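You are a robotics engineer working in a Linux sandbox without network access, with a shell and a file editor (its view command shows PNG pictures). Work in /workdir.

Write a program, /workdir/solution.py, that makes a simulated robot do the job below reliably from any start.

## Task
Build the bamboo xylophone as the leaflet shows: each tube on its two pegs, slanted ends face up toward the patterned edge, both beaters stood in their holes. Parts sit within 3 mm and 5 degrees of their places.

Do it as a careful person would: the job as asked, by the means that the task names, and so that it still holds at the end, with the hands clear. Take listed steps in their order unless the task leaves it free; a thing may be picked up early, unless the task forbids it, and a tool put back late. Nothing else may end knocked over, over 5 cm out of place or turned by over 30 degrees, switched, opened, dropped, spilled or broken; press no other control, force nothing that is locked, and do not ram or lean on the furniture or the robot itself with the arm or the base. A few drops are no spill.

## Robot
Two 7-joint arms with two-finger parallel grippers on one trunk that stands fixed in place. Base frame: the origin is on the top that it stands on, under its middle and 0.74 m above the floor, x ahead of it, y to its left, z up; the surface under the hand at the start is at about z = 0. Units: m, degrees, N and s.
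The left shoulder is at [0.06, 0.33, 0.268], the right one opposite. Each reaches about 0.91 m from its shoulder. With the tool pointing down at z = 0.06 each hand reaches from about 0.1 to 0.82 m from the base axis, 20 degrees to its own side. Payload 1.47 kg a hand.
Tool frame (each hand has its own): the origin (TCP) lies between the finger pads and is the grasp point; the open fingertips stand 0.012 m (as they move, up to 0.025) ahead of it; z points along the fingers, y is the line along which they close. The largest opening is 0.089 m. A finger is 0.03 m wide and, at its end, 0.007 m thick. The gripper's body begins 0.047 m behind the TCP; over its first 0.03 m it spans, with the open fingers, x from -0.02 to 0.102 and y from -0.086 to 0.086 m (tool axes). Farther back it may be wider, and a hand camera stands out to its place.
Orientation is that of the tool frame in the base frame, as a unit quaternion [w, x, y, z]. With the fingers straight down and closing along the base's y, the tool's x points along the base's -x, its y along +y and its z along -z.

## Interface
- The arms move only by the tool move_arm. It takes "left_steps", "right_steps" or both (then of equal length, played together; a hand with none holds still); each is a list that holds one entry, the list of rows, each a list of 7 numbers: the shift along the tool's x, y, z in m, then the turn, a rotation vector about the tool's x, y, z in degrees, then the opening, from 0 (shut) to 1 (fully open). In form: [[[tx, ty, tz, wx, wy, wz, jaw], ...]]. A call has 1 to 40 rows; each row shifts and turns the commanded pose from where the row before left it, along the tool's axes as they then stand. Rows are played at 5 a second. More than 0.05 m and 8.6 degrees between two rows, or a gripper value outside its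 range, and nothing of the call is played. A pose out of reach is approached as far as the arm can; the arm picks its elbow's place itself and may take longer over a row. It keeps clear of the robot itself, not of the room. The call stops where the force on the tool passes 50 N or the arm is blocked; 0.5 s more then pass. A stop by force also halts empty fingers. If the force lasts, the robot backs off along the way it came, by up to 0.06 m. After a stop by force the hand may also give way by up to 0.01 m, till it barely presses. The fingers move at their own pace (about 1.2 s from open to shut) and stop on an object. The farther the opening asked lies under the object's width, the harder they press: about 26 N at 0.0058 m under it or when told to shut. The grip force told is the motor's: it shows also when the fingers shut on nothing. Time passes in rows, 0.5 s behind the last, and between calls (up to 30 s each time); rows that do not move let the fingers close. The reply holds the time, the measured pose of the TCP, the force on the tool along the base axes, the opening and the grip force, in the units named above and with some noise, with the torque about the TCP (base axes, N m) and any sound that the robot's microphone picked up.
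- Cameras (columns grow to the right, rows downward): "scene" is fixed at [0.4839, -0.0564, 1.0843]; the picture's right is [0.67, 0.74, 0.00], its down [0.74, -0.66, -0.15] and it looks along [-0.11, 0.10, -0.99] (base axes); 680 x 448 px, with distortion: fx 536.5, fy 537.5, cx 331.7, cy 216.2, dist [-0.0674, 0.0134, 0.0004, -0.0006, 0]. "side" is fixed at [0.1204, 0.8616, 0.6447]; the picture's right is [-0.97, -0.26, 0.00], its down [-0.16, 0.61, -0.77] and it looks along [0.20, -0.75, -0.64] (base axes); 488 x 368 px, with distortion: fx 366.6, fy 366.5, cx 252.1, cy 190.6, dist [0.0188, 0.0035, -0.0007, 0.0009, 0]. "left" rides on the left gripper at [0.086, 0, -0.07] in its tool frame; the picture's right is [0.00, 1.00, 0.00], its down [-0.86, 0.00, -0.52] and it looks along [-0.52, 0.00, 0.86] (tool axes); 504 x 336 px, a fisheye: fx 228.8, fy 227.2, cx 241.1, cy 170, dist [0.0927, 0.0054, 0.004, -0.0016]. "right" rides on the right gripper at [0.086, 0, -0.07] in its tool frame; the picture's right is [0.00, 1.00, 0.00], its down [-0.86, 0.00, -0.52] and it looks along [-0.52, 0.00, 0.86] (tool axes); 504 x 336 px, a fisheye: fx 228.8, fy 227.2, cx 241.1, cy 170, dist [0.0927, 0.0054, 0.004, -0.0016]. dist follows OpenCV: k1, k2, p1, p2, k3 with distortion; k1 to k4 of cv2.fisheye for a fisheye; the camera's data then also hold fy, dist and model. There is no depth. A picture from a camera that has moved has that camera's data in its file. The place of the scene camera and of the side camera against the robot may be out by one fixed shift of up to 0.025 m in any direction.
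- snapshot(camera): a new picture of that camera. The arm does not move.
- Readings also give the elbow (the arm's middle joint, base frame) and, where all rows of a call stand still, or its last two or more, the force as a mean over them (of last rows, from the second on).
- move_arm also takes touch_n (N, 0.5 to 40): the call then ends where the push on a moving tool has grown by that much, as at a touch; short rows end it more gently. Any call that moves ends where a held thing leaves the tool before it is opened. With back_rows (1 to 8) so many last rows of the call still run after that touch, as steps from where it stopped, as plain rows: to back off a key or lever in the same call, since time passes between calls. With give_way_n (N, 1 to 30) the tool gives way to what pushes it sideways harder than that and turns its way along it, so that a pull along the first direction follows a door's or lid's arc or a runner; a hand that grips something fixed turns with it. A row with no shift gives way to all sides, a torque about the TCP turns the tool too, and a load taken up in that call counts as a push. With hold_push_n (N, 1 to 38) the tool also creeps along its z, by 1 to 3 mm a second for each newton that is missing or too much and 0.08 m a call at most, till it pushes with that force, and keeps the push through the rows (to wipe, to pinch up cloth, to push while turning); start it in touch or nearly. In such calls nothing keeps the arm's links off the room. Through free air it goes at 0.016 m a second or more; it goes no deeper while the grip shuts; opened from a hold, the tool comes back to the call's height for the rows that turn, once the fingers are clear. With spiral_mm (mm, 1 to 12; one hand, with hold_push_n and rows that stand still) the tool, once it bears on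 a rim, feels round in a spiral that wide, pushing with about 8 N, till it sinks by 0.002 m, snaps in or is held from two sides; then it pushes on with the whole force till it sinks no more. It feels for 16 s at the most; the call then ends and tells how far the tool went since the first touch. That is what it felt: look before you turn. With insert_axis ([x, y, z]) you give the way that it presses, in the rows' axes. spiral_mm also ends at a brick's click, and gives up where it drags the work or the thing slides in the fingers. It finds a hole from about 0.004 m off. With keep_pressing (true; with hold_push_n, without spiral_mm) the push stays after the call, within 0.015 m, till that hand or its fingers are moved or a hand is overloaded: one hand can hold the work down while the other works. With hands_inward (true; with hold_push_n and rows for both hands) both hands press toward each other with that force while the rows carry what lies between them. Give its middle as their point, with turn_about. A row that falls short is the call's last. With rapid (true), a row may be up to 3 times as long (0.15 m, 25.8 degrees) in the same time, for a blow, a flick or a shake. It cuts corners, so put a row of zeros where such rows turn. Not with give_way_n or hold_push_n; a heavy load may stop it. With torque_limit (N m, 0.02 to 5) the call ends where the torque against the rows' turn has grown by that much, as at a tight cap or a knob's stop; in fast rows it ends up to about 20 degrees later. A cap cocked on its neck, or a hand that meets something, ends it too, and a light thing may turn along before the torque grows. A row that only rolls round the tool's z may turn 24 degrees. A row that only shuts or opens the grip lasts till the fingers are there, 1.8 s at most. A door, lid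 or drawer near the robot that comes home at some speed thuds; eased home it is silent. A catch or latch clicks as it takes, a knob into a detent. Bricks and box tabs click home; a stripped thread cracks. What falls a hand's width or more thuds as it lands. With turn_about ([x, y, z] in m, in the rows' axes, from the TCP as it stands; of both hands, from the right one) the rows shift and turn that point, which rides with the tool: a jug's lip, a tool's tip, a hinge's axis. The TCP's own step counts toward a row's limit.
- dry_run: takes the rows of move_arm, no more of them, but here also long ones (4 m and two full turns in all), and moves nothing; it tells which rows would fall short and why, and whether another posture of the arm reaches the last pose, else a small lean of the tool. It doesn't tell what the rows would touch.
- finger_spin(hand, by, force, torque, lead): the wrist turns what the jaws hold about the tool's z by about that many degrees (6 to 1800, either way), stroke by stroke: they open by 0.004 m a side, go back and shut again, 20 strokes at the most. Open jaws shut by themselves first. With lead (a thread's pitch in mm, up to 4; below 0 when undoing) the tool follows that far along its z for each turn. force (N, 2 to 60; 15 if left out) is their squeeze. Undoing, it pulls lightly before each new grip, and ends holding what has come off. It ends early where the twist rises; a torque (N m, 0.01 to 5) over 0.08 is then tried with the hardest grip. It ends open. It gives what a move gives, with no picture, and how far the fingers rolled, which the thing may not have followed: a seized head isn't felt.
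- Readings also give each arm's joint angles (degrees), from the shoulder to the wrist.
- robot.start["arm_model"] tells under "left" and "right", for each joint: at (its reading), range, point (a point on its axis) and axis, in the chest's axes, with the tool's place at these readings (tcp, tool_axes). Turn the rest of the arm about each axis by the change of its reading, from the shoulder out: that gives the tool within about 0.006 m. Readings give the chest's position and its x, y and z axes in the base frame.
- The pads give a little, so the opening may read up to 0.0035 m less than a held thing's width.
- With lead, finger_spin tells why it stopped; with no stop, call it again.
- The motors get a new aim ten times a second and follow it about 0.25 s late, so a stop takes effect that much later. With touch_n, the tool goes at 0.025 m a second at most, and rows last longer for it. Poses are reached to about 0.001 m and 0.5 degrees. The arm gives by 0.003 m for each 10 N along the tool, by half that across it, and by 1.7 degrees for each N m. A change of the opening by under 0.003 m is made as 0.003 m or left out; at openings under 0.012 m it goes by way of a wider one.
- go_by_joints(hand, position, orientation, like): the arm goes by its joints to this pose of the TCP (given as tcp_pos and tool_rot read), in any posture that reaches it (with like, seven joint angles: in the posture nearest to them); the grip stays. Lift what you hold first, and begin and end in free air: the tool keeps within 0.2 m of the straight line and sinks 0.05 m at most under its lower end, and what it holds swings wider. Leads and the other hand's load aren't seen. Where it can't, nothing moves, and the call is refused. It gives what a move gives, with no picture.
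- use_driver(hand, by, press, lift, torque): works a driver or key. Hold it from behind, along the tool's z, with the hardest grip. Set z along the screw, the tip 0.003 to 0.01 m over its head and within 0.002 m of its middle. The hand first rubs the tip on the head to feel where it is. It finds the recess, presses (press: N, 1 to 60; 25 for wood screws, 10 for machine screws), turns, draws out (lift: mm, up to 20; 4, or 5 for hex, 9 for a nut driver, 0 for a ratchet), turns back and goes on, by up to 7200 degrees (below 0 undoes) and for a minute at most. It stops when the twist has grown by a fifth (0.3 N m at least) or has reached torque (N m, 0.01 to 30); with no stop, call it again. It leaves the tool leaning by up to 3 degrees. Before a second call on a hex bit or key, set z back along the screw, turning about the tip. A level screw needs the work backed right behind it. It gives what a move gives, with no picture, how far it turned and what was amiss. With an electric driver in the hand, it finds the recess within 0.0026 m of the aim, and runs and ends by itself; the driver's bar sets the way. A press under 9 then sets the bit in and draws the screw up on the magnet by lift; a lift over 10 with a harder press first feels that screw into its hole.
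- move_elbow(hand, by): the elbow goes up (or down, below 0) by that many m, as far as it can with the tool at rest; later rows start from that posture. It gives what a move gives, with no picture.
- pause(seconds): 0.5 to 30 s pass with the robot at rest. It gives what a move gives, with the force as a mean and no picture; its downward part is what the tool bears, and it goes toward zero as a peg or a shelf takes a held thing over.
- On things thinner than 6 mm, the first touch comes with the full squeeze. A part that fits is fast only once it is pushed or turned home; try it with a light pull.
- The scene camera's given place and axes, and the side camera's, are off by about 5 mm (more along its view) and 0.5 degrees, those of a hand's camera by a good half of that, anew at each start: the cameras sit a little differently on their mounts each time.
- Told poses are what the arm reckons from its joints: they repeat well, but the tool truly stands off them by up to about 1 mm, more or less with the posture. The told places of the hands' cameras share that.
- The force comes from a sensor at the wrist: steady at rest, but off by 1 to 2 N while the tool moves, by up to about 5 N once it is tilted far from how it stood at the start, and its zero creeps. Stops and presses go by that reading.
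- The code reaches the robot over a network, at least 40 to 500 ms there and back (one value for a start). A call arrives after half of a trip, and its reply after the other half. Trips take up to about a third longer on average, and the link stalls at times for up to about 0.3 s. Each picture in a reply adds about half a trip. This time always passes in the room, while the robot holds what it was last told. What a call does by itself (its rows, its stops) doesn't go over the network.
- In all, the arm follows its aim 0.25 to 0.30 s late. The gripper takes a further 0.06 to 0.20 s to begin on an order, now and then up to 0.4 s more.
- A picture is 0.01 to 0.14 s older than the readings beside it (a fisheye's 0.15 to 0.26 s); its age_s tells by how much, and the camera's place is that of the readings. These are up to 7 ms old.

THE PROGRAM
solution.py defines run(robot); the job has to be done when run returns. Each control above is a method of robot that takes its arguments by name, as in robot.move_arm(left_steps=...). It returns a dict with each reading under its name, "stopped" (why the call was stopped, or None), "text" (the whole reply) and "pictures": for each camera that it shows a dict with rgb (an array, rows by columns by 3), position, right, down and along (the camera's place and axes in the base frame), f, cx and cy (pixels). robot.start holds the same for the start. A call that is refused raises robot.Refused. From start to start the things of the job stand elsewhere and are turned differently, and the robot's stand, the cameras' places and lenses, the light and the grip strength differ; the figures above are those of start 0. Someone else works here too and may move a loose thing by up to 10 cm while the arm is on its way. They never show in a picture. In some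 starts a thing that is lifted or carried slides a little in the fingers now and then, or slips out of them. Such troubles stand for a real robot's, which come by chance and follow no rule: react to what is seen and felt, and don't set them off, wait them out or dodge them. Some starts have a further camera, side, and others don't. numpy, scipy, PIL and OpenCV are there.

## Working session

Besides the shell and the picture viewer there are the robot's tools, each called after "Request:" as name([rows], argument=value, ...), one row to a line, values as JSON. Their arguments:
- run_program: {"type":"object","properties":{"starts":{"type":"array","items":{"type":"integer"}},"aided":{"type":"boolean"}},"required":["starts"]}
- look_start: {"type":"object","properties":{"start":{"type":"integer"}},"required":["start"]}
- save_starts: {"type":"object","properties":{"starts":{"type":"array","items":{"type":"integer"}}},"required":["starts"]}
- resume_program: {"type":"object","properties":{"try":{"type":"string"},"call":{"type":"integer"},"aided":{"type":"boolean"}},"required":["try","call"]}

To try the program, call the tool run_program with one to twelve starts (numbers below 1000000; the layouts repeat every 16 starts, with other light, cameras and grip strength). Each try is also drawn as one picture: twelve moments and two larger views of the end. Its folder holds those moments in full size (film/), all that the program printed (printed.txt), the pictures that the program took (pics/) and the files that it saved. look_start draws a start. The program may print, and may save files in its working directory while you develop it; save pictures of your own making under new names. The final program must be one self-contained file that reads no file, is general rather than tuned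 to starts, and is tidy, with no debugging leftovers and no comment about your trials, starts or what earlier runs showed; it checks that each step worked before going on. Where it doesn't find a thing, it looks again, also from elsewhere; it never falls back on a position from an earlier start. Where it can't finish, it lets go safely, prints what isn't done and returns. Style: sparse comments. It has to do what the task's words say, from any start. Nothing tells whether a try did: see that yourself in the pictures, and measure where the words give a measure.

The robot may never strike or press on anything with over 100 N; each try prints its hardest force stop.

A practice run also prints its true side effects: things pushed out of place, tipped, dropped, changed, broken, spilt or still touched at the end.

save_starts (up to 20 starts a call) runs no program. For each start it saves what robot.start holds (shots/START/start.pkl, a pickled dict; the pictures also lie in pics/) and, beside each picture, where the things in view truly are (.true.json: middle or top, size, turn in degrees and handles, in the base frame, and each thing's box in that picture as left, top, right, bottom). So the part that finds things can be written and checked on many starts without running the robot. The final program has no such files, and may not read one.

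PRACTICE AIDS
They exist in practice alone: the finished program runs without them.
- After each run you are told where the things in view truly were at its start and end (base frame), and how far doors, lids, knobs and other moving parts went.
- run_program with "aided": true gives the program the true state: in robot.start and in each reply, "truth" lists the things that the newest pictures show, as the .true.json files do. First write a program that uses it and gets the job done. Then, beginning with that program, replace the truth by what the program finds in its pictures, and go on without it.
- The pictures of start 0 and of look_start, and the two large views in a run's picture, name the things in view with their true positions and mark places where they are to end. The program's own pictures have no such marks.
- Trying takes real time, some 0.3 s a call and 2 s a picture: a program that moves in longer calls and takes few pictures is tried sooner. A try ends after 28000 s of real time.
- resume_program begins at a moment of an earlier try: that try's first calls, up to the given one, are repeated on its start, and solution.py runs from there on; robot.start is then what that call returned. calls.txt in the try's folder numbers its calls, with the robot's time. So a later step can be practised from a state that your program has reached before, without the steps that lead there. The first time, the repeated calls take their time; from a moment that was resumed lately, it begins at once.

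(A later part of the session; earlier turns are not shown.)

```bash
cd /workdir && cat p3_motion.py && cat p5_dev.py
```

```text
# ---------------------------------------------------------------- moving

UPPER_ARM, FOREARM, HAND = np.array([[0.0525, 0, 0.293], [-0.0775, 0, 0.3426], [-0.076, 0, 0.2468]])
JOINT_LOW = np.array([-175, -116, -175, 35, -175, -95, -175])
JOINT_HIGH = np.array([175, 118, 175, 181, 175, 178, 175])
WIDEST = 0.089
TRAVEL_HEIGHT = 0.37
BODY_BOXES = np.array([[[-0.035, -0.055, -0.16], [0.035, 0.055, -0.047]], [[-0.057, -0.02, -0.125], [-0.03, 0.02, -0.082]],
                       [[0.076, -0.018, -0.1], [0.114, 0.018, -0.063]], [[0.035, -0.016, -0.128], [0.085, 0.016, -0.08]]])


class Setback(Exception):
    """A step did not go as planned."""


def about_z(angle):
    c, s, o = np.cos(angle), np.sin(angle), 0 * angle
    return np.stack([c, -s, o, s, c, o, o, o, o + 1], -1).reshape(np.shape(angle) + (3, 3))


def about_y(angle):
    c, s, o = np.cos(angle), np.sin(angle), 0 * angle
    return np.stack([c, o, s, o, o + 1, o, -s, o, c], -1).reshape(np.shape(angle) + (3, 3))


def line_of_poses(a, b, step, angle):
    vector = rotvec(inv(a) @ b)
    count = int(max(norm(b[:3, 3] - a[:3, 3]) / step, norm(vector) / angle)) + 1
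    return [shift(t * (b - a)[:3, 3]) @ a @ turn(t * vector) for t in np.arange(1, count + 1) / count]


class Room:
    """Everything to keep clear of, as balls (rows of x, y, z and radius)."""

    def __init__(self, balls):
        self.balls, self.tree, self.wide = balls, cKDTree(balls[:, :3]), balls[balls[:, 3] > 0.03]

    def clearance(self, tool, opening, load=None):
        """The least gap to the hand and to the balls that it holds (given in the tool frame)."""
        boxes = np.vstack([finger_boxes(opening), BODY_BOXES])
        balls = self.balls[self.tree.query_ball_point(apply(tool, [0.02, 0, -0.07]), 0.24)]
        local = ((balls[:, :3] - tool[:3, 3]) @ tool[:3, :3])[:, None]
        gaps = norm(np.maximum(np.maximum(boxes[:, 0] - local, local - boxes[:, 1]), 0), axis=-1) - balls[:, 3:]
        lowest = tool[2, 3] + (boxes * tool[2, :3]).min(1).sum(1).min()
        least = min(gaps.min(initial=0.1), lowest)
        if load is not None:
            load = np.c_[apply(tool, load[:, :3]), load[:, 3]]
            least = min(least, self.gaps(load).min(), (load[:, 2] - load[:, 3]).min())
        return least

    def gaps(self, balls):
        distance, near = self.tree.query(balls[:, :3], 6)
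        wide = norm(balls[:, None, :3] - self.wide[:, :3], axis=-1) - self.wide[:, 3]
        return np.c_[distance - self.balls[near, 3], wide].min(1) - balls[:, 3]

    def spares(self, tool, elbow, wrist):
        """Whether the arm's links keep off the room (the robot keeps off itself)."""
        balls = self.balls[(self.balls[:, 2] > 0.05) & (self.balls[:, 3] < 0.03)]
        flange, top = apply(tool, [[0, 0, -0.17], [0, 0, -0.26]])
        for a, b, radius in ((flange, top, 0.047), (top, wrist, 0.055), (wrist, elbow, 0.07)):
            along = np.clip(dot(balls[:, :3] - a, b - a) / dot(b - a, b - a), 0, 1)[:, None]
            if (norm(a + along * (b - a) - balls[:, :3], axis=1) < radius + balls[:, 3]).any() or b[2] < radius + 0.01:
                return False
        return True


class Arm:
    def __init__(self, robot, name):
        self.robot, self.name = robot, name
        self.side = 1 if name == 'left' else -1
        self.shoulder = np.array([0.06, 0.33 * self.side, 0.268])
        self.signs = np.array([-self.side, 1] * 3 + [-self.side])
        self.read(robot.start)
        self.aim, self.jaw, self.parked = self.pose, WIDEST, False
        picture = robot.start['pictures'][name]
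        self.mount = inv(self.pose) @ frame(picture['position'], picture['right'], np.array(picture['along']))

    def read(self, reply):
        w, x, y, z = reply[self.name + '_tool_rot']
        self.pose = shift(reply[self.name + '_tcp_pos'])
        self.pose[:3, :3] = Rotation.from_quat([x, y, z, w]).as_matrix()
        self.joints = np.array(reply[self.name + '_joint angles'])
        self.opening = reply[self.name + '_gripper_width']
        self.force = np.array(reply[self.name + '_wrist_force'])
        self.reply = reply  #D
        return reply.get('stopped')

    def chain(self, joints):
        """The tool's pose, and each joint's axis and place."""
        angles = np.radians(joints) * self.signs
        turns = about_z(angles), about_y(angles)
        rotation, point, axes, points = np.eye(3), self.shoulder, [], []
        for k, link in enumerate((0 * Z, 0 * Z, UPPER_ARM, FOREARM, 0 * Z, HAND, 0 * Z)):
            axes.append(rotation[:, 2 - k % 2] * self.signs[k])
            points.append(point)
            rotation = rotation @ turns[k % 2][k]
            point = point + rotation @ link
        pose = shift(point)
        pose[:3, :3] = rotation * (-1, -1, 1)
        return pose, np.array(axes), np.array(points)

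    def postures(self, pose):
        """Joint angles that reach a pose, the most natural first."""
        q7 = np.radians(np.tile(np.arange(-174, 175, 1.0), 2))
        hand = pose[:3, :3] @ about_z(-q7 - np.pi)
        wrist = pose[:3, 3] - hand @ HAND - self.shoulder
        upper, fore = norm(UPPER_ARM), norm(FOREARM)
        with np.errstate(invalid='ignore'):
            q4 = np.arccos((dot(wrist, wrist) - upper ** 2 - fore ** 2) / (2 * upper * fore))
            q4 += np.arctan2(UPPER_ARM[0], UPPER_ARM[2]) - np.arctan2(FOREARM[0], FOREARM[2])
            a, b = about_y(-q4) @ UPPER_ARM + FOREARM, np.einsum('nji,nj->ni', hand, wrist)
            q5 = np.arcsin(-b[:, 1] / a[:, 0])
        q5[len(q5) // 2:] = np.pi - q5[len(q5) // 2:]
        q6 = np.arctan2(a[:, 0] * np.cos(q5), a[:, 2]) - np.arctan2(b[:, 0], b[:, 2])
        r = hand @ about_y(-q6) @ about_z(-q5) @ about_y(-q4)
        q = np.c_[np.arctan2(r[:, 1, 2], r[:, 0, 2]), np.arccos(np.clip(r[:, 2, 2], -1, 1)),
                  np.arctan2(r[:, 2, 1], -r[:, 2, 0]), q4, q5, q6, q7]
        q = wrap(np.degrees(np.vstack([q, q * (1, -1, 1, 1, 1, 1, 1) + np.pi * np.array([1, 0, 1, 0, 0, 0, 0])])) * self.signs)
        q = q[(np.minimum(q - JOINT_LOW, JOINT_HIGH - q) > 2).all(1) & (abs(q[:, [2, 4]]) < 90).all(1)]
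        return q[np.argsort(self.strain(q))]

    @staticmethod
    def strain(joints):
        margin = np.minimum(joints - JOINT_LOW, JOINT_HIGH - joints)
        return (np.maximum(20 - margin, 0) ** 2).sum(-1) / 100 + (joints[..., 2] / 60) ** 2 + (joints[..., 4] / 60) ** 2

    def follow(self, joints, poses, room):
        """The joint angles after the tool has passed through these poses, or None if the arm can't do that."""
        last = self.chain(joints)[0]
        for waypoint in poses:
            for pose in line_of_poses(last, waypoint, 0.04, 12):
                for attempt in range(6):
                    tool, axes, points = self.chain(joints)
                    error = np.r_[(pose - tool)[:3, 3], np.radians(rotvec(pose @ inv(tool)))]
                    if norm(error) < 0.003:
                        break
                    joints = joints + np.degrees(np.linalg.pinv(np.c_[np.cross(axes, tool[:3, 3] - points), axes].T) @ error)
                if attempt == 5 or (np.minimum(joints - JOINT_LOW, JOINT_HIGH - joints) < 2).any():
                    return None
                if not room.spares(tool, points[3], points[4]):
                    return None
            last = waypoint
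        return joints

    def rows(self, poses, step, angle):
        rows, last = [], self.aim
        for waypoint in poses:
            for pose in line_of_poses(last, waypoint, step, angle):
                change = inv(last) @ pose
                rows.append([float(v) for v in (*change[:3, 3], *rotvec(change), self.jaw / WIDEST)])
                last = pose
        return rows

    def can_follow(self, poses):
        try:
            text = self.robot.dry_run(**{self.name + '_steps': [self.rows(poses, 1, 90)]})['text']
        except self.robot.Refused as refusal:
            text = str(refusal)
        if 'every row is in reach' not in text: print('   dry run:', text[:400])  #D
        return 'every row is in reach' in text

    def play(self, rows, **options):
        self.parked = False
        return self.read(self.robot.move_arm(**{self.name + '_steps': [rows]}, **options))

    def move(self, poses, step=0.035, **options):
        """Goes through the poses in straight lines; returns why it stopped short, if it did."""
        rows, stopped = self.rows(poses, step, 7), None
        for first in range(0, len(rows), 40):
            stopped = stopped or self.play(rows[first:first + 40], **options)
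        distance, angle = gap(self.pose, poses[-1])
        MOVES.append((self.name, self.aim, poses[-1], self.pose, stopped, options))  #D
        if (distance > 0.002 or angle > 1) and not options.get('touch_n') == 3: print('   off', show(inv(poses[-1]) @ self.pose), stopped and stopped[:200])  #D
        if not stopped and (distance > 0.012 or angle > 5):
            stopped = 'it fell short'
        self.aim = self.pose if stopped or distance > 0.002 or angle > 1.2 else poses[-1]
        return stopped

    def go(self, poses, **options):
        stopped = self.move(poses, **options)
        if stopped:
            raise Setback(f'the {self.name} arm stopped: {stopped}')

    def jump(self, pose, joints=None, halve=True):
        """Goes by the joints, which is safe only at the travel height."""
        joints = next(iter(self.postures(pose)), None) if joints is None else joints
        if joints is None:
            return False
        x, y, z, w = Rotation.from_matrix(pose[:3, :3]).as_quat().tolist()
        try:
            reply = self.robot.go_by_joints(hand=self.name, position=pose[:3, 3].tolist(), orientation=[w, x, y, z], like=joints.tolist())
        except self.robot.Refused as refusal:
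            print('   refused', show(pose), joints, refusal)  #D
            middle = (self.joints + joints) / 2
            halfway = self.chain(middle)[0]
            halfway[2, 3] = max(halfway[2, 3], TRAVEL_HEIGHT)
            return halve and self.jump(halfway, middle, False) and self.jump(pose, joints, False)
        stopped = self.read(reply)
        self.aim, self.parked = self.pose if stopped or gap(pose, self.pose)[0] > 0.003 else pose, False
        return not stopped

    def grip(self, opening):
        if opening != self.jaw:
            self.jaw = opening
            self.play(self.rows([self.aim], 1, 1))

    def look(self):
        self.read(self.robot.pause(seconds=0.5))
        picture = self.robot.snapshot(camera=self.name)['pictures'][self.name]
        record(self, picture)  #D
        return View(picture, self.pose, self.opening, self.mount)


def find_routes(arm, joints, room, start, end, opening, load=None):
    """Yields ways from one tool pose to another, low and short ones first, each with the joint angles at its end."""
    least = np.clip(min(room.clearance(pose, opening, load) for pose in (start, end)) - 0.001, -0.002, 0.001)
    a, b = start[:3, 3], end[:3, 3]
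    levels = np.unique(np.r_[a[2], b[2], np.arange(min(a[2], b[2]) + 0.025, 0.42, 0.025)])
    swing = wrap(heading(end) - heading(start))
    aside = unit(np.cross(b - a, Z))
    high_ways = []
    for detour, yaw in product((0, 0.07, -0.07, 0.15, -0.15), (swing, swing - 360 * np.sign(swing))):
        lean = rotvec(inv(turn(Z * yaw) @ start) @ end)
        count = int(max((norm(b - a) + 2 * abs(detour)) / 0.025, abs(yaw) / 10, norm(lean) / 8)) + 1
        track = [shift((a + t * (b - a) + np.sin(np.pi * t) * detour * aside) * (1, 1, 0)) @ turn(Z * yaw * t) @ shift(-a) @ start @ turn(t * lean)
                 for t in np.linspace(0, 1, count + 1)]
        if arm.follow(joints, [shift((a[2] + k / count * (b - a)[2]) * Z) @ pose for k, pose in enumerate(track)], NO_ROOM) is None:
            continue
        margins = np.minimum(least + 0.006 * np.minimum(np.arange(count + 1), np.arange(count, -1, -1)), 0.014)
        free = np.array([[room.clearance(shift(z * Z) @ pose, opening, load) for z in levels] for pose in track]) >= margins[:, None]
        poses = [shift(levels[level] * Z) @ track[k] for k, level in lowest_way(free, levels, *np.searchsorted(levels, (a[2], b[2])))]
        last = arm.follow(joints, poses, room) if poses else None
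        if last is not None:
            top = max(pose[2, 3] for pose in poses)
            if top < max(a[2], b[2]) + 0.12:
                yield poses, last
            else:
                high_ways.append((top, poses, last))
    for _, poses, last in sorted(high_ways, key=lambda way: way[0]):
        yield poses, last


def lowest_way(free, levels, first, last):
    """The lowest way through a table of free places (along the track by height), as pairs of indices."""
    ways = {first: (0, [])}
    for k, column in enumerate(free):
        runs = np.cumsum(~column)
        reached = {}
        for level in np.flatnonzero(column):
            options = [(cost + 3 * abs(levels[level] - levels[old]) + levels[level], way + [(k, old)] + [(k, level)] * int(old != level))
                       for old, (cost, way) in ways.items() if column[old] and runs[old] == runs[level]]
            if options:
                reached[level] = min(options)
        ways = reached
    return ways[last][1] if last in ways else []


NO_ROOM = Room(np.zeros((0, 4)))



import pickle, traceback, time, base64
np.set_printoptions(precision=2, suppress=True, linewidth=170)
LOG, MOVES, JOB, STATES, TRUTH = [], [], [], {}, []
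RESUME = globals().get('RESUME')
def show(pose):
    return np.r_[pose[:3, 3] * 1000, Rotation.from_matrix(pose[:3, :3]).as_euler('ZYX', degrees=True)]
def everything(j):
    return [j.board, j.stand] + j.parts
def pose_of(t):
    return None if t.base is not None and t.base.place is None else t.pose
def record(arm, picture):
    p = dict(picture); p.update(name=arm.name, pose={arm.name: (arm.pose[:3, 3], arm.pose[:3, :3])}, width={arm.name: arm.opening}, mount=arm.mount)
    j = JOB[0]
    p['parts'] = {t.name: pose_of(t) for t in everything(j)}; p['holding'] = j.hold and j.hold.pose; p['aim'] = arm.aim; p['truth'] = list(TRUTH)
    p['bases'] = {t.name: t.base and t.base.name for t in everything(j)}
    print('   [pic %d c%d t=%.0f]' % (len(LOG), arm.robot.count, arm.reply['t']), end='')
    LOG.append(p)
def state(j):
    h = j.hold
    return dict(parts={t.name: (t.place, t.base and t.base.name) for t in everything(j)}, seen={t.name: t.last_seen for t in everything(j)},
                hold=h and dict(part=h.part.name, arm=h.arm.name, grasp=dict(vars(h.grasp)), origin=(h.origin[0], h.origin[1] and h.origin[1].name), pivot=h.pivot, pose=h.pose),
                arms=[(a.mount, a.aim, a.jaw, a.parked) for a in j.arms], surveys=j.surveys)
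class Counting:
    def __init__(self, robot):
        self.robot, self.count, self.start, self.Refused = robot, RESUME['call'] if RESUME else 0, robot.start, robot.Refused
    def __getattr__(self, name):
        def call(**kw):
            if JOB and hasattr(JOB[0], 'hold'): STATES[self.count] = state(JOB[0])
            self.count += 1
            reply = getattr(self.robot, name)(**kw)
            if name == 'snapshot' and reply.get('truth'):
                j = JOB[0]; truth = reply['truth']; truth = truth['things'] if isinstance(truth, dict) else truth
                TRUTH[:] = truth
            return reply
        return call
_run, _init = run, Job.__init__
def _new(self, robot):
    JOB.append(self)
    if RESUME:
        robot.start = dict(robot.pause(seconds=0.5)); robot.start['pictures'] = {n: dict(position=[0, 0, 0], right=[1, 0, 0], along=[0, 0, 1]) for n in ('left', 'right')}
    _init(self, robot)
    if RESUME:
        names = {t.name: t for t in everything(self)}
        for n, (place, base) in sorted(RESUME['parts'].items(), key=lambda i: i[1][1] is not None): names[n].put(place, names.get(base))
        for n, p in RESUME.get('seen', {}).items(): names[n].last_seen = p
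        for a, (a.mount, aim, a.jaw, a.parked) in zip(self.arms, RESUME['arms']): a.aim = aim if gap(aim, a.pose)[0] < 0.002 else a.pose
        self.fixed, self.calibrated, self.surveys = RESUME['fixed'], True, RESUME.get('surveys', 1)
        h = RESUME.get('hold')
        if h:
            self.hold = H = Hold.__new__(Hold); H.grasp = Grasp.__new__(Grasp); vars(H.grasp).update(h['grasp'])
            H.part, H.arm, H.pivot, H.pose = names[h['part']], self.arms[h['arm'] == 'left'], h['pivot'], h['pose']
            H.origin = h['origin'][0], names.get(h['origin'][1])
        self.names = names
        if 'TEST' in globals(): TEST(self)
Job.__init__ = _new
def run(robot):
    import io, contextlib
    out = io.StringIO(); t0 = time.process_time(); robot = Counting(robot)
    with contextlib.redirect_stdout(out):
        try:
            _run(robot)
        except SystemExit:
            pass
        except Exception:
            traceback.print_exc(file=out)
    STATES[robot.count] = state(JOB[0]); STATES['fixed'] = JOB[0].fixed
    open('dev.txt', 'w').write(out.getvalue())
    pickle.dump(LOG, open('log.pkl', 'wb')); pickle.dump(MOVES, open('moves.pkl', 'wb')); pickle.dump(STATES, open('states.pkl', 'wb'))
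    lines = [l[:150] for l in out.getvalue().splitlines() if not l.startswith((' ', '=='))]
    print('\n'.join(lines[-8:])); print('cpu', round(time.process_time() - t0), 'pics', len(LOG))
```

```bash
cd /workdir && sed -n 1,370p p4_job.py
```

```text
# ---------------------------------------------------------------- the job

ON_TABLE = (4, 4, 0.5, 0.12, 0.12, 2)
PROBES = 0.0013 * np.array([(0, 0), (0, 0), (1, 0), (-1, 0), (0, 1), (0, -1), (2, 0), (-2, 0), (1, 1), (-1, -1), (1, -1), (-1, 1)])
# The robot's own columns, and the far side of the table where other kits lie.
KEEP_OUT = np.vstack([np.c_[grid([0.06], [-0.33, 0.33], np.arange(0, 0.2, 0.02)), [0.065, *[0.053] * 9] * 2],
                      np.c_[grid([0.06], [-0.33, 0.33], [0.22, 0.26, 0.3]), [0.08] * 6],
                      np.c_[grid([0], [0], np.arange(0, 0.3, 0.03)), [0.055] * 10],
                      np.c_[grid([0.69, 0.74], np.linspace(-0.6, 0.6, 25), [0.02, 0.07, 0.12]), [0.029] * 150]])


def flat(pose):
    return shift(pose[:3, 3] * (1, 1, 0)) @ turn(Z * heading(pose))


def along(origin, axis):
    """A frame with x along an axis and y level."""
    return frame(origin, axis, Z - axis[2] * axis)


def on(base, place):
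    return place if base is None else base.pose @ place


def lean(tool):
    """How far the line along which the fingers close is off level."""
    return np.degrees(np.arcsin(tool[2, 1]))


def backed_off(tool, distance):
    """The tool moved upward within the plane of its fingers or, if it leans far, straight back."""
    return shift(distance * (-tool[:3, 2] if tilt(tool) < 147 else unit(Z - tool[2, 1] * tool[:3, 1]))) @ tool


class Grasp:
    """A tool pose in a part's stance. The fingertips' lower corner reaches `depth` under the frame `at`."""

    def __init__(self, at, yaw, pitch, depth, width, awkward, slack=0.012, seats=True):
        tips = downward((0.015 * np.sin(np.radians(abs(pitch))) - depth) * Z, yaw, pitch)
        self.pose, self.pivot = at @ tips @ shift(-fingertip(width) * Z), at @ turn(Z * yaw)
        self.width, self.opening, self.release = width, width + slack, width + 0.005
        self.awkward, self.seats = awkward + (0.012 - slack) * 300, seats


class Part:
    """A thing of the job. Its place is kept relative to the base that it sits on, if there is one."""
    telling, spin = 0, 1.5

    def __init__(self, name, shape, seats=()):
        self.name, self.shape, self.seats = name, shape, seats
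        self.place = self.base = None
        self.last_seen = 0.3 * X

    @property
    def pose(self):
        return on(self.base, self.place)

    def put(self, place, base=None):
        self.place, self.base = place, base
        if place is not None:
            self.last_seen = apply(self.pose, self.shape.centre)

    def correct(self, pose):
        self.put(pose if self.base is None else inv(self.base.pose) @ pose, self.base)

    def balls(self, pose=None):
        return np.c_[apply(self.pose if pose is None else pose, self.shape.balls[:, :3]), self.shape.balls[:, 3]]

    def stance(self):
        """The frame that the grasps refer to."""
        return self.pose @ shift(self.shape.centre)

    def laid_flat(self):
        attitude = inv(self.stance()) @ self.pose
        balls = self.balls(attitude)
        return shift((balls[:, 3] - balls[:, 2]).max() * Z) @ attitude

    def showing(self):
        return self.shape

    def play_at_rest(self):
        """A frame on the part, how far it may be off in that frame's axes, and steps to try."""
        return inv(self.pose) @ self.stance(), (4, 4, 0.6, self.spin, 0.4, 3), []

    def play_in_hand(self, pivot, view):
        slides = [(x, 0, z, 0, pitch, 0) for x, z, pitch in product((0.004, -0.004), (0, -0.005), (4, -4, 11, -11))]
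        return pivot, (1.5, 0.7, 1.5, self.spin, 2, 1), slides


class Tube(Part):
    depth, spin = PEG_TIP[0] - CUSHION[0], 8

    def stance(self):
        return along(self.pose[:3, 3], self.pose[:3, 0])

    def roll(self):
        return rotvec(inv(self.stance()) @ self.pose)[0]

    def grasps(self):
        for yaw, pitch, roll, x, slack in product((0, 180), (0, 15, -15, 30, -30), (0, 8, -8, 16, -16), (0, 0.035, -0.035), (0.012, 0.006)):
            yield Grasp(shift(x * X) @ turn(X * roll), yaw, pitch, min(0.006, 0.008 - 0.00035 * abs(roll)), 2 * TUBE_RADIUS,
                        abs(pitch) / 10 + abs(roll) / 8 + abs(x) * 50, slack, not x and abs(roll - self.roll()) < 7)


class Post(Part):
    """A part that stands in holes. If it has fallen over, it is taken by an upright member, with the hand leaning."""

    def stance(self):
        return super().stance() if tilt(self.pose) < 30 else along(apply(self.pose, self.neck), self.pose[:3, 2])

    def grasps(self):
        if tilt(self.pose) < 30:
            yield from self.upright_grasps()
            return
        for slack in (0.012, 0.006):
            for pitch in (45, 35, 55):
                corner = shift(-0.015 * np.cos(np.radians(pitch)) * X)
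                yield Grasp(corner, 0, -pitch, self.bite, self.width, abs(pitch - 45) / 10, slack)
            for yaw, pitch in product((0, 180), (0, 10, -10)):
                yield Grasp(np.eye(4), yaw, pitch, self.bite, self.width, abs(pitch) / 10, slack, seats=False)


class Trestle(Post):
    depth, neck, width, bite = BOARD_TOP - TRESTLE_FOOT, np.array([0.07, 0, 0.05]), 0.0126, 0.0045

    def upright_grasps(self):
        for yaw, pitch in product((0, 180), (0, 15, -15, 30, -30)):
            yield Grasp(np.eye(4), yaw, pitch, 0.01, 0.0116, abs(pitch) / 10 + (yaw == 180))


class Beater(Post):
    depth, neck, width, bite = BOARD_TOP - BEATER_FOOT, BEATER_HEAD * Z, 0.016, 0.0063
    telling, head = 1, head_shape()

    def upright_grasps(self):
        for yaw, pitch in product(range(0, 360, 45), (0, 15, -15, 30, -30)):
            yield Grasp(np.eye(4), yaw, pitch, 0.007, self.width, abs(pitch) / 10)

    def foot_height(self):
        return apply(self.pose, BEATER_FOOT * Z)[2]

    def in_hole(self):
        return tilt(self.pose) < 30 and self.foot_height() < BOARD_TOP - self.depth / 2

    def showing(self):
        return self.head if self.in_hole() else self.shape

    def play_at_rest(self):
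        if not self.in_hole():
            return super().play_at_rest()
        return shift(0.0125 * Z), (0.1, 0.1, 0.01, 4, 4, 0.01), grid([0], [0], [0], [-5, 0, 5], [-5, 0, 5], [0])

    def play_in_hand(self, pivot, view):
        """One picture doesn't tell how far off so small a thing is, so that distance is kept."""
        head = centres(self.shape, self.pose)
        slides = grid([-0.004, 0, 0.004], [0], [0], [0], [-11, -5, 0, 5, 11], [0])
        return inv(self.pose) @ frame(head, view.tool[:3, 0], head - view.eye), (2, 0.7, 0.01, 1, 2, 1), slides

    def feel(self, eye):
        """Corrects the distance from the camera by the height at which the foot has met the board or the hole's floor."""
        height, sight = self.foot_height(), unit(centres(self.shape, self.pose) - eye)
        level = BEATER_FOOT if self.in_hole() else np.clip(height, BOARD_TOP - 0.003, BOARD_TOP)
        print('   felt', height * 1000, level * 1000)  #D
        self.put(shift(sight * np.clip(level - height, -0.007, 0.007) * sight[2] / max(sight[2] ** 2, 0.25)) @ self.pose)


class Hold:
    """A part in a hand: its pose in the tool frame, and where it came from."""

    def __init__(self, part, arm, grasp):
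        self.part, self.arm, self.grasp = part, arm, grasp
        self.origin = part.place, part.base
        self.pivot = inv(part.pose) @ part.stance() @ grasp.pivot
        self.pose = inv(arm.pose) @ part.pose
        self.pose[1, 3] -= (inv(arm.pose) @ part.stance() @ grasp.pose)[1, 3]

    def take(self, pose):
        self.pose = inv(self.arm.pose) @ pose
        self.part.put(pose)

    def tool_at(self, pose):
        return pose @ inv(self.pose)


class Job:
    def __init__(self, robot):
        self.arms = [Arm(robot, 'right'), Arm(robot, 'left')]
        self.board, self.stand = Part('board', board_shape()), Part('stand', stand_shape())
        rails = [frame(np.r_[np.mean(holes, 0), 0], np.r_[np.subtract(*holes[::-1]), 0], Z) for holes in LEG_HOLES]
        holes = [shift([x, y, 0]) @ turn(Z * yaw) for x, y in BEATER_HOLES for yaw in range(0, 360, 45)]
        pegs = [frame(apply(rails[0], [x, 0, z + TUBE_RADIUS]) * (1, 0, 1), -Y, Z) for x, z in zip(PEG_X, CUSHION)]
        self.trestles = [Trestle(f'trestle {k + 1}', trestle_shape(), rails) for k in range(2)]
        self.tubes = [Tube(f'{NAMES[k]} tube', tube_shape(k), [pegs[k]]) for k in range(8)]
        self.beaters = [Beater(f'beater {k + 1}', beater_shape(), holes) for k in range(2)]
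        self.parts = self.trestles + self.tubes + self.beaters
        self.fixed, self.hold, self.surveys, self.calibrated, self.failed = KEEP_OUT, None, 0, False, []

    def room(self, without=None):
        things = [self.board, self.stand] + self.parts
        return Room(np.vstack([self.fixed] + [p.balls() for p in things if p.pose is not None and p is not without]))

    def rods(self, *without):
        return np.vstack([NO_RODS] + [placed_rods(p.shape, p.pose) for p in self.parts if p.pose is not None and p not in without])

    def members(self, base):
        return [p for p in self.parts if p.base is base]

    def to_do(self):
        return [p for p in self.parts if p.base is not self.board]

    # ---- getting about

    def rise(self, arm):
        if arm.pose[2, 3] > TRAVEL_HEIGHT - 0.005:
            return
        room = self.room()
        for entry in self.entries(arm, arm.aim):
            way = self.way_down(entry, arm.aim, room, arm.jaw, strict=False)
            if way and arm.follow(arm.joints, way[::-1], room) is not None and arm.can_follow(way[::-1]):
                arm.move(way[::-1])
                break
        if arm.pose[2, 3] < TRAVEL_HEIGHT - 0.005:
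            print('   no planned way up')  #D
            arm.move([shift((TRAVEL_HEIGHT - arm.aim[2, 3]) * Z) @ arm.aim])

    def take_turn(self, arm):
        """Parks the other arm and lifts this one to the travel height."""
        for other in self.arms:
            self.rise(other)
            if other is not arm and not other.parked:
                other.parked = other.jump(downward((0, 0.8 * other.side, 0.45), 180 + 97 * other.side))

    @staticmethod
    def entries(arm, pose):
        """Poses at the travel height from which to go down to this one."""
        out = (pose[:3, 3] - arm.shoulder) * (1, 1, 0)
        for inward, sideways in ((0, 0), (0.06, 0), (0.03, 0.07), (0.03, -0.07), (0.14, 0), (-0.06, 0)):
            place = (np.clip(norm(out), 0.22, 0.56) - inward) * unit(out) + sideways * np.cross(Z, unit(out))
            yield shift(place - out + (TRAVEL_HEIGHT - pose[2, 3]) * Z) @ pose

    @staticmethod
    def way_down(entry, pose, room, opening, strict=True):
        least = min(0.008, room.clearance(pose, opening) - 0.001)
        for above in (0.06, 0.15, 0) if least > 0.002 or not strict else ():
            way = [entry, backed_off(pose, min(above, entry[2, 3] - pose[2, 3])), pose]
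            poses = line_of_poses(*way[:2], 0.02, 10) + line_of_poses(*way[1:], 0.02, 10)
            if all(room.clearance(p, opening) >= least for p in poses):
                return way

    def ways_to(self, arm, pose, opening):
        """Yields ways down to a pose, with the joint angles at their top and at their end."""
        room = self.room()
        for entry in self.entries(arm, pose):
            way = self.way_down(entry, pose, room, opening)
            for joints in arm.postures(entry)[:16:15] if way else []:
                last = arm.follow(joints, way, room)
                if last is not None:
                    yield way, joints, last

    def visit(self, arm, pose):
        """Takes the empty hand to a pose and returns the views from the travel height and from there."""
        self.take_turn(arm)
        for way, joints, _ in islice(self.ways_to(arm, pose, arm.jaw), 4):
            if arm.jump(way[0], joints) and arm.can_follow(way):
                high = arm.look()
                arm.move(way)
                return [high, arm.look()]
        return []

    def look_closely(self, arm, point):
        """Looks at a place from two opposite sides, each time from high up and from near by."""
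        arm.grip(WIDEST)
        room, out, options = self.room(), (point - arm.shoulder) * (1, 1, 0), []
        middle = point - unit(out) * (norm(out) - np.clip(norm(out), 0.27, 0.55))
        for height, yaw in product((0.14, 0.18, 0.22), range(0, 180, 30)):
            pair = [downward(middle + height * Z, yaw + side) for side in (0, 180)]
            options.append((height - min(min(room.clearance(p, WIDEST) for p in pair), 0.05) * 2, pair))
        for _, pair in sorted(options, key=lambda option: option[0]):
            if all(next(self.ways_to(arm, pose, WIDEST), None) for pose in pair):
                break
        return [self.visit(arm, pose) for pose in pair]

    def survey(self):
        """Looks over the whole table, each time from somewhat other places."""
        views, offset = {}, [(0, 0, 0), (0.03, 0.1, 0), (-0.05, -0.06, 0)][self.surveys % 3]
        self.surveys += 1
        for arm in self.arms:
            self.take_turn(arm)
            arm.grip(WIDEST)
            tool = downward(0 * Z, 90 * arm.side, -31)
            views[arm] = []
            for eye in np.array([(0.26, -0.1, 0.48), (0.46, 0.12, 0.48), (0.44, 0.42, 0.48), (0.26, 0.66, 0.48)]) + offset:
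                if arm.jump(shift(eye * (1, arm.side, 1) - apply(tool, [0.086, 0, -0.07])) @ tool):
                    views[arm].append(arm.look())
        return views

    # ---- finding things

    def check_base(self, base, views, whole=True):
        """Corrects the pose of the board or the stand; tells whether it still shows there."""
        members = self.members(base) if whole else []
        pose, found = fit(base.shape, flat(base.pose), views, ON_TABLE, self.rods(*members), [(p.shape, p.place) for p in members],
                          reaches=(6, 4, 2, 2))
        print('   base', base.name, show(inv(base.pose) @ pose), found)  #D
        if found[0] > 0.45:
            base.put(pose)
        return found[0] > 0.45

    def find_base(self, base, views):
        if base.place is not None and self.check_base(base, views):
            return True
        members = [(p.shape, p.place) for p in self.members(base)]
        for score, pose in search_level(combined(base.shape, members), views, BOARD_TOP, 0.015):
            fits = [fit(base.shape, pose @ turn(Z * yaw), views, (8, 8, 1, 0.2, 0.2, 4), members=members) for yaw in (0, 180)]
            pose, found = max(fits, key=lambda item: item[1].sum())
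            print('   found', base.name, round(score, 2), show(pose), found, fits[0][1], fits[1][1])  #D
            if score > 0.3 and found[0] > 0.45:
                base.put(flat(pose))
                return True
        return False

    def check_part(self, part, views, twisted=False):
        """Corrects the pose of a part that is at rest; tells whether it still shows there."""
        (pivot, spreads, steps), seated = part.play_at_rest(), part.base is self.board
        starts = [part.pose] + [nudged(part.pose, pivot, step) for step in steps]
        if twisted:
            starts = part.pose @ twists(part.shape, (0, 30, -30, 180))
        pose, found = track(part.showing(), starts, views, spreads, self.rods(part), pivot)
        moved = norm(centres(part.shape, pose - part.pose))
        print('   check', part.name, show(inv(part.pose @ pivot) @ pose @ pivot), found, centres(part.shape, pose - part.pose) * 1000)  #D
        if found[part.telling] < 0.45 or moved > (0.005 if seated and part not in self.beaters else 0.025):
            return False
        if not seated:
            part.correct(pose)
        elif part in self.beaters and moved > 0.004:
            print(f'the {part.name} leans')
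            part.put(pose)
        return True

    def find_tube(self, tube, views):
        for score, pose in search_level(tube.shape, views, TUBE_RADIUS, 0.004)[:1]:
            fits = [fit(tube.shape, pose @ turn(Z * yaw), views, (4, 4, 0.5, 10, 0.3, 3)) for yaw in (0, 180)]
            pose, found = max(fits, key=lambda item: item[1][2])
            print('   found', tube.name, round(score, 2), show(pose), found)  #D
            if score > 0.6 and found[0] > 0.45:
                tube.put(pose)

    def locate(self, part, views):
        """Finds a part wherever and however it lies, which may be in its seat."""
        part.put(None)
        shape, others = part.shape, self.rods()
        for score, pose in search_fallen(shape, views, others, part.last_seen, 0.15):
            print('   candidate', part.name, round(score, 2), show(pose))  #D
            middle = apply(pose, shape.centre)
            if score < 0.3:
                break
            arm = min(self.arms, key=lambda arm: abs(norm((middle - arm.shoulder)[:2]) - 0.38))
            close = sum(self.look_closely(arm, middle), []) or views
            for score, pose in search_fallen(shape, close, others, middle, 0.02, 20000)[:1]:
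                pose, found = track(shape, pose @ twists(shape, range(0, 360, 30)), close, (3, 3, 3, 8, 8, 8), others)
                print('   located', part.name, round(score, 2), show(pose), 'tilt %.0f' % tilt(pose), found)  #D
                if found[part.telling] > 0.65 and part in self.beaters and self.stands_in_hole(part, pose, close):
                    return
                if score > 0.4 and found[part.telling] > 0.65 and found[:2].min() > 0.25:
                    part.put(pose)
                    for seat in self.free_seats(part):
                        seen, meant = (apply(p, np.vstack([shape.centre, shape.feet])) for p in (pose, self.board.pose @ seat))
                        if norm(seen - meant, axis=1).max() < 0.006:
                            part.put(seat, self.board)
                    return
```

```bash
cd /workdir && sed -n 371,740p p4_job.py
```

```text
    def stands_in_hole(self, beater, pose, views):
        """A stick hardly shows on bamboo or under its head, so a head over a hole is taken to stand in it."""
        for base, holes in ((self.board, BEATER_HOLES), (self.stand, STAND_BEATERS)):
            for place in shift(np.c_[holes, [0, 0]]):
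                if norm(centres(beater.shape, pose - base.pose @ place)) < 0.018:
                    beater.put(place, base)
                    if self.check_part(beater, views):
                        return True
        beater.put(None)
        return False

    def calibrate(self, arm, views):
        """Learns from the board how the camera sits on its mount."""
        visits = self.look_closely(arm, self.board.last_seen - 0.008 * Z)
        before = arm.mount  #D
        arm.mount, pose, found = calibrate(self.board.shape, self.board.pose, arm.mount, [[v] for v in views] + list(zip(*visits)))
        print('   mount', arm.name, show(inv(before) @ arm.mount), show(pose), found)  #D
        self.board.put(flat(pose))
        for view in sum(visits, views):
            view.remount(arm.mount)
        return sum(visits, [])

    def get_to_know(self):
        views = self.survey()
        every = sum(views.values(), [])
        leaflet = Part('leaflet', leaflet_shape())
        self.fixed = np.vstack([KEEP_OUT] + [leaflet.balls(pose) for pose in find_leaflets(leaflet.shape, every)])
        for part, (x, y) in zip(self.trestles + self.beaters, STAND_TRESTLES + STAND_BEATERS):
            part.place, part.base = shift([x, y, 0]), self.stand
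        if not (self.find_base(self.board, every) and self.find_base(self.stand, every)):
            for part in self.parts:
                part.put(None)
            raise Setback('the board or the stand was not found')
        for arm in self.arms[::-1]:
            every += self.calibrate(arm, views[arm])
        self.calibrated = True
        self.check_base(self.stand, every)
        for tube in self.tubes:
            self.find_tube(tube, every)
        for tube in self.tubes:
            if tube.pose is None:
                self.locate(tube, every)

    def take_stock(self, doubtful=None):
        """Finds again whatever is not where it is thought to be."""
        views = sum(self.survey().values(), [])
        if not self.find_base(self.board, views):
            raise Setback('the board was not found')
        self.find_base(self.stand, views)
        covered = self.trestles if any(tube.base is self.board for tube in self.tubes) else []
        lost = [p for p in self.parts if p not in covered and (p is doubtful or p.pose is None or not self.check_part(p, views))]
        for part in lost:
            part.put(None)
        for part in lost:
            self.locate(part, views)

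    # ---- planning

    def free_seats(self, part):
        twins = [p.pose for p in self.parts if p is not part and p.seats is part.seats and p.pose is not None]
        return [seat for seat in part.seats if all(gap(self.board.pose @ seat, twin)[0] > 0.02 for twin in twins)]

    def free_spots(self, part):
        """Roomy places on the table from which a part can be taken straight to its seat."""
        room, seat, options = self.room(part), self.board.pose @ self.free_seats(part)[0], []
        lying, above = part.laid_flat(), downward(0.05 * Z, 0)
        arms = [arm for arm in self.arms if len(arm.postures(seat @ above))] or self.arms
        for x, y, yaw in grid(np.arange(0.14, 0.5, 0.03), np.arange(-0.6, 0.61, 0.03), np.arange(0, 360, 45)):
            spot = shift([x, y, 0]) @ turn(Z * yaw)
            reach = {arm: norm((spot[:3, 3] - arm.shoulder)[:2]) for arm in self.arms}
            if any(0.24 < reach[arm] < 0.62 for arm in arms) and min(reach.values()) > 0.17:
                space = min(room.gaps(part.balls(spot @ lying)).min(), room.clearance(spot @ above, 0.03), 0.04)
                if space > 0.014 and gap(spot, part.stance())[0] > 0.03:
                    options.append((gap(spot, part.pose)[0] + gap(spot, seat)[0] / 2 - 12 * space, spot))
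        spots = []
        for _, spot in sorted(options, key=lambda option: option[0]):
            if len(spots) < 24 and all(np.greater(gap(spot, other), (0.05, 80)).any() for other in spots):
                spots.append(spot)
        return [spot @ lying for spot in spots]

    def picks(self, part, grasps):
        """The grasps that an arm can reach, each with its cost, the arm and the joint angles, the best first."""
        room, picks = self.room(part), []
        for grasp in grasps:
            tool = part.stance() @ grasp.pose
            space = [room.clearance(backed_off(tool, distance), grasp.opening) for distance in (0.003, 0.05)]
            for arm in self.arms if min(space) > 0.001 else []:
                failures = sum(p is part and a is arm and np.allclose(g.pose, grasp.pose) for p, a, g in self.failed)
                for joints in arm.postures(tool)[:1]:
                    cramped = max(0.02 - space[1], 0) * 150
                    picks.append((grasp.awkward + cramped + arm.strain(joints) + 0.3 * arm.parked + 2 * failures, arm, grasp, joints))
        return sorted(picks, key=lambda pick: pick[0])

    def hidden(self, beater, pose, camera):
        """Whether something stands between a camera and the hole that a beater is to go into."""
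        rods = self.rods(beater)
        hole, eye = apply(pose, BOARD_TOP * Z), camera[:3, 3] + beater.depth * Z
        return (segment_gap(hole, eye, rods[:, :3], rods[:, 3:6]) < rods[:, 6] + 0.008).any()

    def plans(self, part, places, base):
        """Yields an arm, a grasp, the way down to it with its first posture, and a place that can be reached with it."""
        room, options, tried = self.room(part), [], []
        picks = self.picks(part, [grasp for grasp in part.grasps() if grasp.seats or base is None])
        for arm in self.arms:
            for cost, _, grasp, first in [pick for pick in picks if pick[1] is arm][:24]:
                hold = inv(part.pose) @ part.stance() @ grasp.pose
                for k, place in enumerate(places):
                    target = on(base, place) @ hold
                    for last in arm.postures(target)[:1] if room.clearance(target, grasp.release) > -0.001 else []:
                        extra = k / 20 if base is None else 3 * (part in self.beaters and self.hidden(part, base.pose @ place, target @ arm.mount))
                        options.append((cost + arm.strain(last) + abs(last[6] - first[6]) / 200 + extra, arm, grasp, hold, place))
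        print('   options', len(picks), len(options))  #D
        for cost, arm, grasp, hold, place in sorted(options, key=lambda option: option[0]):
            tool, target = part.pose @ hold, on(base, place) @ hold
            lifted, over = backed_off(tool, 0.035), shift((part.depth + 0.015) * Z) @ target
            if tried.count((arm, grasp)) < 3:
                tried.append((arm, grasp))
                for way, top, joints in islice(self.ways_to(arm, backed_off(tool, 0.075), grasp.opening), 1):
                    joints = arm.follow(joints, [tool, lifted], room)
                    route = joints is not None and next(find_routes(arm, joints, room, lifted, over, grasp.width, part.balls(inv(hold))), None)
                    if route and arm.follow(route[1], [target], room) is not None:
                        print('   plan', base is not None, arm.name, show(grasp.pose), round(cost, 2), top, route[1], 'height %.2f' % max(p[2, 3] for p in route[0]))  #D
                        tried += [(arm, grasp)] * 3
                        yield arm, grasp, way, top, place

    # ---- handling

    def approach(self, part, arm, grasp, way, top):
        """Goes down to just above a grasp, measuring the part on the way; tells whether the arm could."""
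        self.take_turn(arm)
        arm.grip(grasp.opening)
        if not arm.jump(way[0], top) or not arm.can_follow(way + [part.stance() @ grasp.pose]):
            return False
        arm.go(way)
        planned = part.pose
        for height in (0.03, 0.015):
            if not self.check_part(part, [arm.look()], part in self.tubes) or gap(planned, part.pose)[1] > 18:
                raise Setback(f'the {part.name} does not lie as it did')
            arm.go([backed_off(part.stance() @ grasp.pose, height)], step=0.01, touch_n=5)
        return True

    def pick(self, part, arm, grasp):
        arm.go([part.stance() @ grasp.pose], step=0.005, touch_n=4)
        print('   at pick', show(inv(part.stance() @ grasp.pose) @ arm.pose), arm.force)  #D
        self.hold = Hold(part, arm, grasp)
        arm.grip(0)
        print('   gripped', arm.opening, arm.force, show(inv(part.stance() @ grasp.pose) @ arm.pose))  #D
        if not -0.004 < arm.opening - grasp.width < 0.002:
            self.let_go(grasp.opening)
            raise Setback(f'the {part.name} was missed')
        part.put(part.pose)
        arm.go([backed_off(arm.aim, 0.018)], step=0.004)
        arm.go([backed_off(arm.aim, 0.017)])
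        self.check_hold()

    def check_hold(self):
        """Measures how the part sits in the fingers, where it may have slid, and returns the picture."""
        hold, part, arm = self.hold, self.hold.part, self.hold.arm
        view = arm.look()
        part.put(arm.pose @ hold.pose)
        if arm.opening < 0.005:
            self.hold = None
            part.put(None)
            raise Setback(f'the {part.name} slipped out')
        pivot, spreads, slides = part.play_in_hand(hold.pivot, view)
        pose, found = track(part.showing(), [part.pose] + [nudged(part.pose, pivot, slide) for slide in slides], [view], spreads,
                            self.rods(part, *self.trestles), pivot)
        print('   held', show(inv(part.pose @ pivot) @ pose @ pivot), found, arm.opening)  #D
        hold.take(pose)
        return view

    def carry(self, place, base):
        hold, part, arm = self.hold, self.hold.part, self.hold.arm
        target = hold.tool_at(on(base, place))
        over = shift((part.depth + 0.015) * Z) @ target
        if part in self.trestles and base is self.board:
            over = shift(-0.015 * np.sign(place[1, 3]) * base.pose[:3, 1]) @ over
        for poses, _ in find_routes(arm, arm.joints, self.room(part), arm.aim, over, hold.grasp.width, part.balls(hold.pose)):
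            if arm.can_follow(poses[len(poses) % 2::2][-38:] + [target]):
                return arm.go(poses)
        raise Setback(f'there is no way to carry the {part.name}')

    def let_go(self, opening):
        arm, self.hold = self.hold.arm, None
        arm.grip(opening)
        arm.go([backed_off(arm.aim, 0.05)], step=0.01)

    def lay_down(self, place):
        hold = self.hold
        self.check_hold()
        target = hold.tool_at(place)
        hold.arm.move([shift(-0.004 * Z) @ target], step=0.003, touch_n=3)
        print('   laid', show(inv(target) @ hold.arm.pose), hold.arm.force)  #D
        hold.part.put(hold.arm.pose @ hold.pose)
        self.let_go(hold.grasp.opening)

    def sight(self, seat, base):
        """Measures the held part and its seat in one picture, and returns the seat's pose."""
        part = self.hold.part
        if not self.check_base(base, [self.check_hold()], whole=part in self.tubes):
            raise Setback(f'the {base.name} is not where it was')
        print('   align', show(inv(base.pose @ seat) @ part.pose))  #D
        return base.pose @ seat

    def insert(self, seat, base):
        """Lowers the held part into a seat; if it meets a rim, it is lifted and tried a little to the side."""
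        hold, part, arm = self.hold, self.hold.part, self.hold.arm
        hover = shift((part.depth + 0.004) * Z)
        arm.go([shift(0.002 * Z) @ hover @ hold.tool_at(self.sight(seat, base))], step=0.01, touch_n=5)
        for x, y in PROBES:
            goal = self.sight(seat, base)
            if (apply(inv(goal) @ part.pose, part.shape.feet) - part.shape.feet)[:, 2].max() < part.depth / 3:
                part.put(seat, base)
                return self.let_go(hold.grasp.release)
            target = hold.tool_at(goal)
            target = shift(x * np.cross(target[:3, 1], Z) + y * target[:3, 1]) @ target
            arm.go([hover @ target], step=0.005)
            stopped = arm.move([shift(-0.007 * Z) @ target], step=0.0015, touch_n=3)
            print('   down', x, y, (arm.pose - target)[:3, 3] * 1000, arm.force, stopped and stopped[:80])  #D
            if stopped and part in self.beaters:
                part.put(arm.pose @ hold.pose)
                part.feel(apply(arm.pose, arm.mount[:3, 3]))
                hold.take(part.pose)
        raise Setback(f'the {part.name} does not go into its seat')

    def deliver(self, place, base):
        part, arm = self.hold.part, self.hold.arm
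        self.carry(place, base)
        self.lay_down(place) if base is None else self.insert(place, base)
        self.confirm(part, arm)

    def confirm(self, part, arm, twisted=False):
        views = [arm.look()]
        if part.base is not None:
            self.check_base(part.base, views, whole=False)
        if not self.check_part(part, views, twisted):
            raise Setback(f'the {part.name} did not stay where it was put')

    def put_back(self):
        """Returns a part that is still held to where it came from or, failing that, sets it down where it is."""
        try:
            if self.hold:
                self.check_hold()
                self.deliver(*self.hold.origin)
        except Setback as setback:
            print(setback)
        if self.hold:
            arm = self.hold.arm
            arm.move([shift(-arm.aim[2, 3] * Z) @ arm.aim], step=0.004, touch_n=3)
            self.hold.part.put(arm.pose @ self.hold.pose)
            self.let_go(self.hold.grasp.opening)

    def transfer(self, part, places, base):
        for arm, grasp, way, top, place in islice(self.plans(part, places, base), 12):
            if self.approach(part, arm, grasp, way, top):
                self.failed.append((part, arm, grasp))
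                self.pick(part, arm, grasp)
                self.deliver(place, base)
                self.failed.pop()
                return True
        return False

    def stroke(self, part, touches, travel):
        """Takes a hand to one of the touches from which it can go on by `travel`; returns that arm and touch."""
        room = self.room(part)
        for _, arm, touch, _ in self.picks(part, touches):
            start = part.stance() @ touch.pose
            end = shift(travel) @ start
            for way, top, joints in islice(self.ways_to(arm, backed_off(start, 0.075), touch.opening), 1):
                clear = room.clearance(end, touch.opening) > 0.003 and arm.follow(joints, [start, end], room) is not None
                if clear and self.approach(part, arm, touch, way, top):
                    return arm, touch
        return None, None

    def roll(self, tube):
        """Rolls a tube under the fingertips, by one stroke toward where its cut faces up."""
        room, across = self.room(tube), tube.stance()[:3, 1]
        for angle in sorted(360 * np.arange(-1, 2) - tube.roll(), key=abs):
            way_over = np.linspace(0, -TUBE_RADIUS * np.radians(angle), 6)[1:]
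            if not 10 < abs(angle) < 370 or min(room.gaps(tube.balls(shift(y * across) @ tube.pose)).min() for y in way_over) < 0.002:
                continue
            angle /= np.ceil(abs(angle) / 100)
            travel = -TUBE_RADIUS * np.radians(angle)
            presses = [Grasp(shift([x, -travel / 2, 0]), yaw, 0, -TUBE_RADIUS, 0.03, abs(x) * 50, 0) for yaw in (90, -90) for x in (0, 0.02, -0.02)]
            arm, press = self.stroke(tube, presses, 2 * travel * across)
            if arm:
                print('   rolling', tube.roll(), angle)  #D
                arm.move([backed_off(tube.stance() @ press.pose, -0.003)], step=0.002, touch_n=2)
                print('   touch', show(inv(tube.stance() @ press.pose) @ arm.pose), arm.force)  #D
                arm.move([arm.aim] * 3 + [shift(2 * travel * across) @ arm.aim], step=0.002, hold_push_n=4)
                print('   stroke', show(inv(tube.stance() @ press.pose) @ arm.pose), arm.force)  #D
                arm.go([backed_off(arm.aim, 0.05)], step=0.01)
                tube.put(shift(travel * across) @ tube.pose @ turn(X * angle))
                self.confirm(tube, arm, twisted=True)
                return True
        return False

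    def straighten(self, beater):
        """Eases a beater that leans in its square hole just past upright, so that it rests on the side where its foot is."""
        seat = min(beater.seats, key=lambda seat: gap(self.board.pose @ seat, beater.pose)[0])
        head, upright = centres(beater.shape, np.array([beater.pose, self.board.pose @ seat]))
        if not beater.in_hole() or norm(upright - head) > 0.02:
            return False
        push = max([*self.board.pose[:3, :2].T, *-self.board.pose[:3, :2].T], key=lambda axis: axis @ (upright - head))
        at = inv(beater.stance()) @ frame(head, push, Z)
        touches = [Grasp(at, side * (90 + yaw), pitch, 0.007, beater.width, abs(pitch) / 10 + abs(yaw) / 5, 0.008)
                   for side, yaw, pitch in product((1, -1), (0, 15, -15), (0, 15, -15, 30, -30))]
        arm, touch = self.stroke(beater, touches, push * (push @ (upright - head) + 0.006))
        if arm:
            arm.go([shift(centres(beater.shape, beater.pose)) @ frame(0 * Z, push, Z) @ inv(at) @ touch.pose], step=0.005, touch_n=4)
            self.check_base(self.board, [arm.look()], whole=False)
            end = centres(beater.shape, self.board.pose @ seat) + push * (0.0012 + (arm.opening - beater.width) / 2)
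            for short in (0.002, 0):
                middle = apply(arm.pose @ inv(touch.pose), at[:3, 3])
                arm.go([shift(push * (push @ (end - middle) - short)) @ arm.aim], step=0.001)
            print('   pushed', push, push @ (apply(arm.pose @ inv(touch.pose), at[:3, 3]) - end) * 1000, arm.opening)  #D
            aside = shift(-0.003 * push) @ arm.aim
            arm.go([aside, backed_off(aside, 0.05)], step=0.004)
            beater.put(seat, self.board)
            self.confirm(beater, arm)
        return arm is not None

    def seat(self, part):
        """Takes a part to its seat; if need be it is first rolled over or laid in a better place."""
        for _ in range(8):
            print('==', part.name, self.arms[0].reply['t'], self.arms[1].reply['t'])  #D
            if part.pose is None:
                raise Setback(f'the {part.name} was not found')
            level = part in self.tubes and abs(part.pose[2, 0]) < 0.03 and part.pose[2, 3] < 0.03
            lying = part in self.tubes or tilt(part.pose) > 30
            moved = (part in self.beaters and self.straighten(part)
                     or self.transfer(part, self.free_seats(part), self.board)
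                     or level and abs(part.roll()) > 10 and self.roll(part)
                     or lying and self.transfer(part, self.free_spots(part), None))
            if part.base is self.board:
                return
            if not moved:
                break
        raise Setback(f'no arm can take the {part.name} to its seat')

    def build(self):
        part = None
        for _ in range(16):
            try:
                self.put_back()
                self.take_stock(part) if self.calibrated else self.get_to_know()
                if not self.to_do():
                    break
                for part in self.to_do():
                    self.seat(part)
                part = None
            except Setback as setback:
                print(f'{setback}; looking again')


def run(robot):
    job = Job(robot)
    job.build()
    try:
        job.put_back()
        job.take_turn(None)
    except Setback as setback:
        print(setback)
    missing = ', '.join(part.name for part in job.to_do())
    print(f'Not in place: {missing}.' if missing else 'The xylophone is built.')
```

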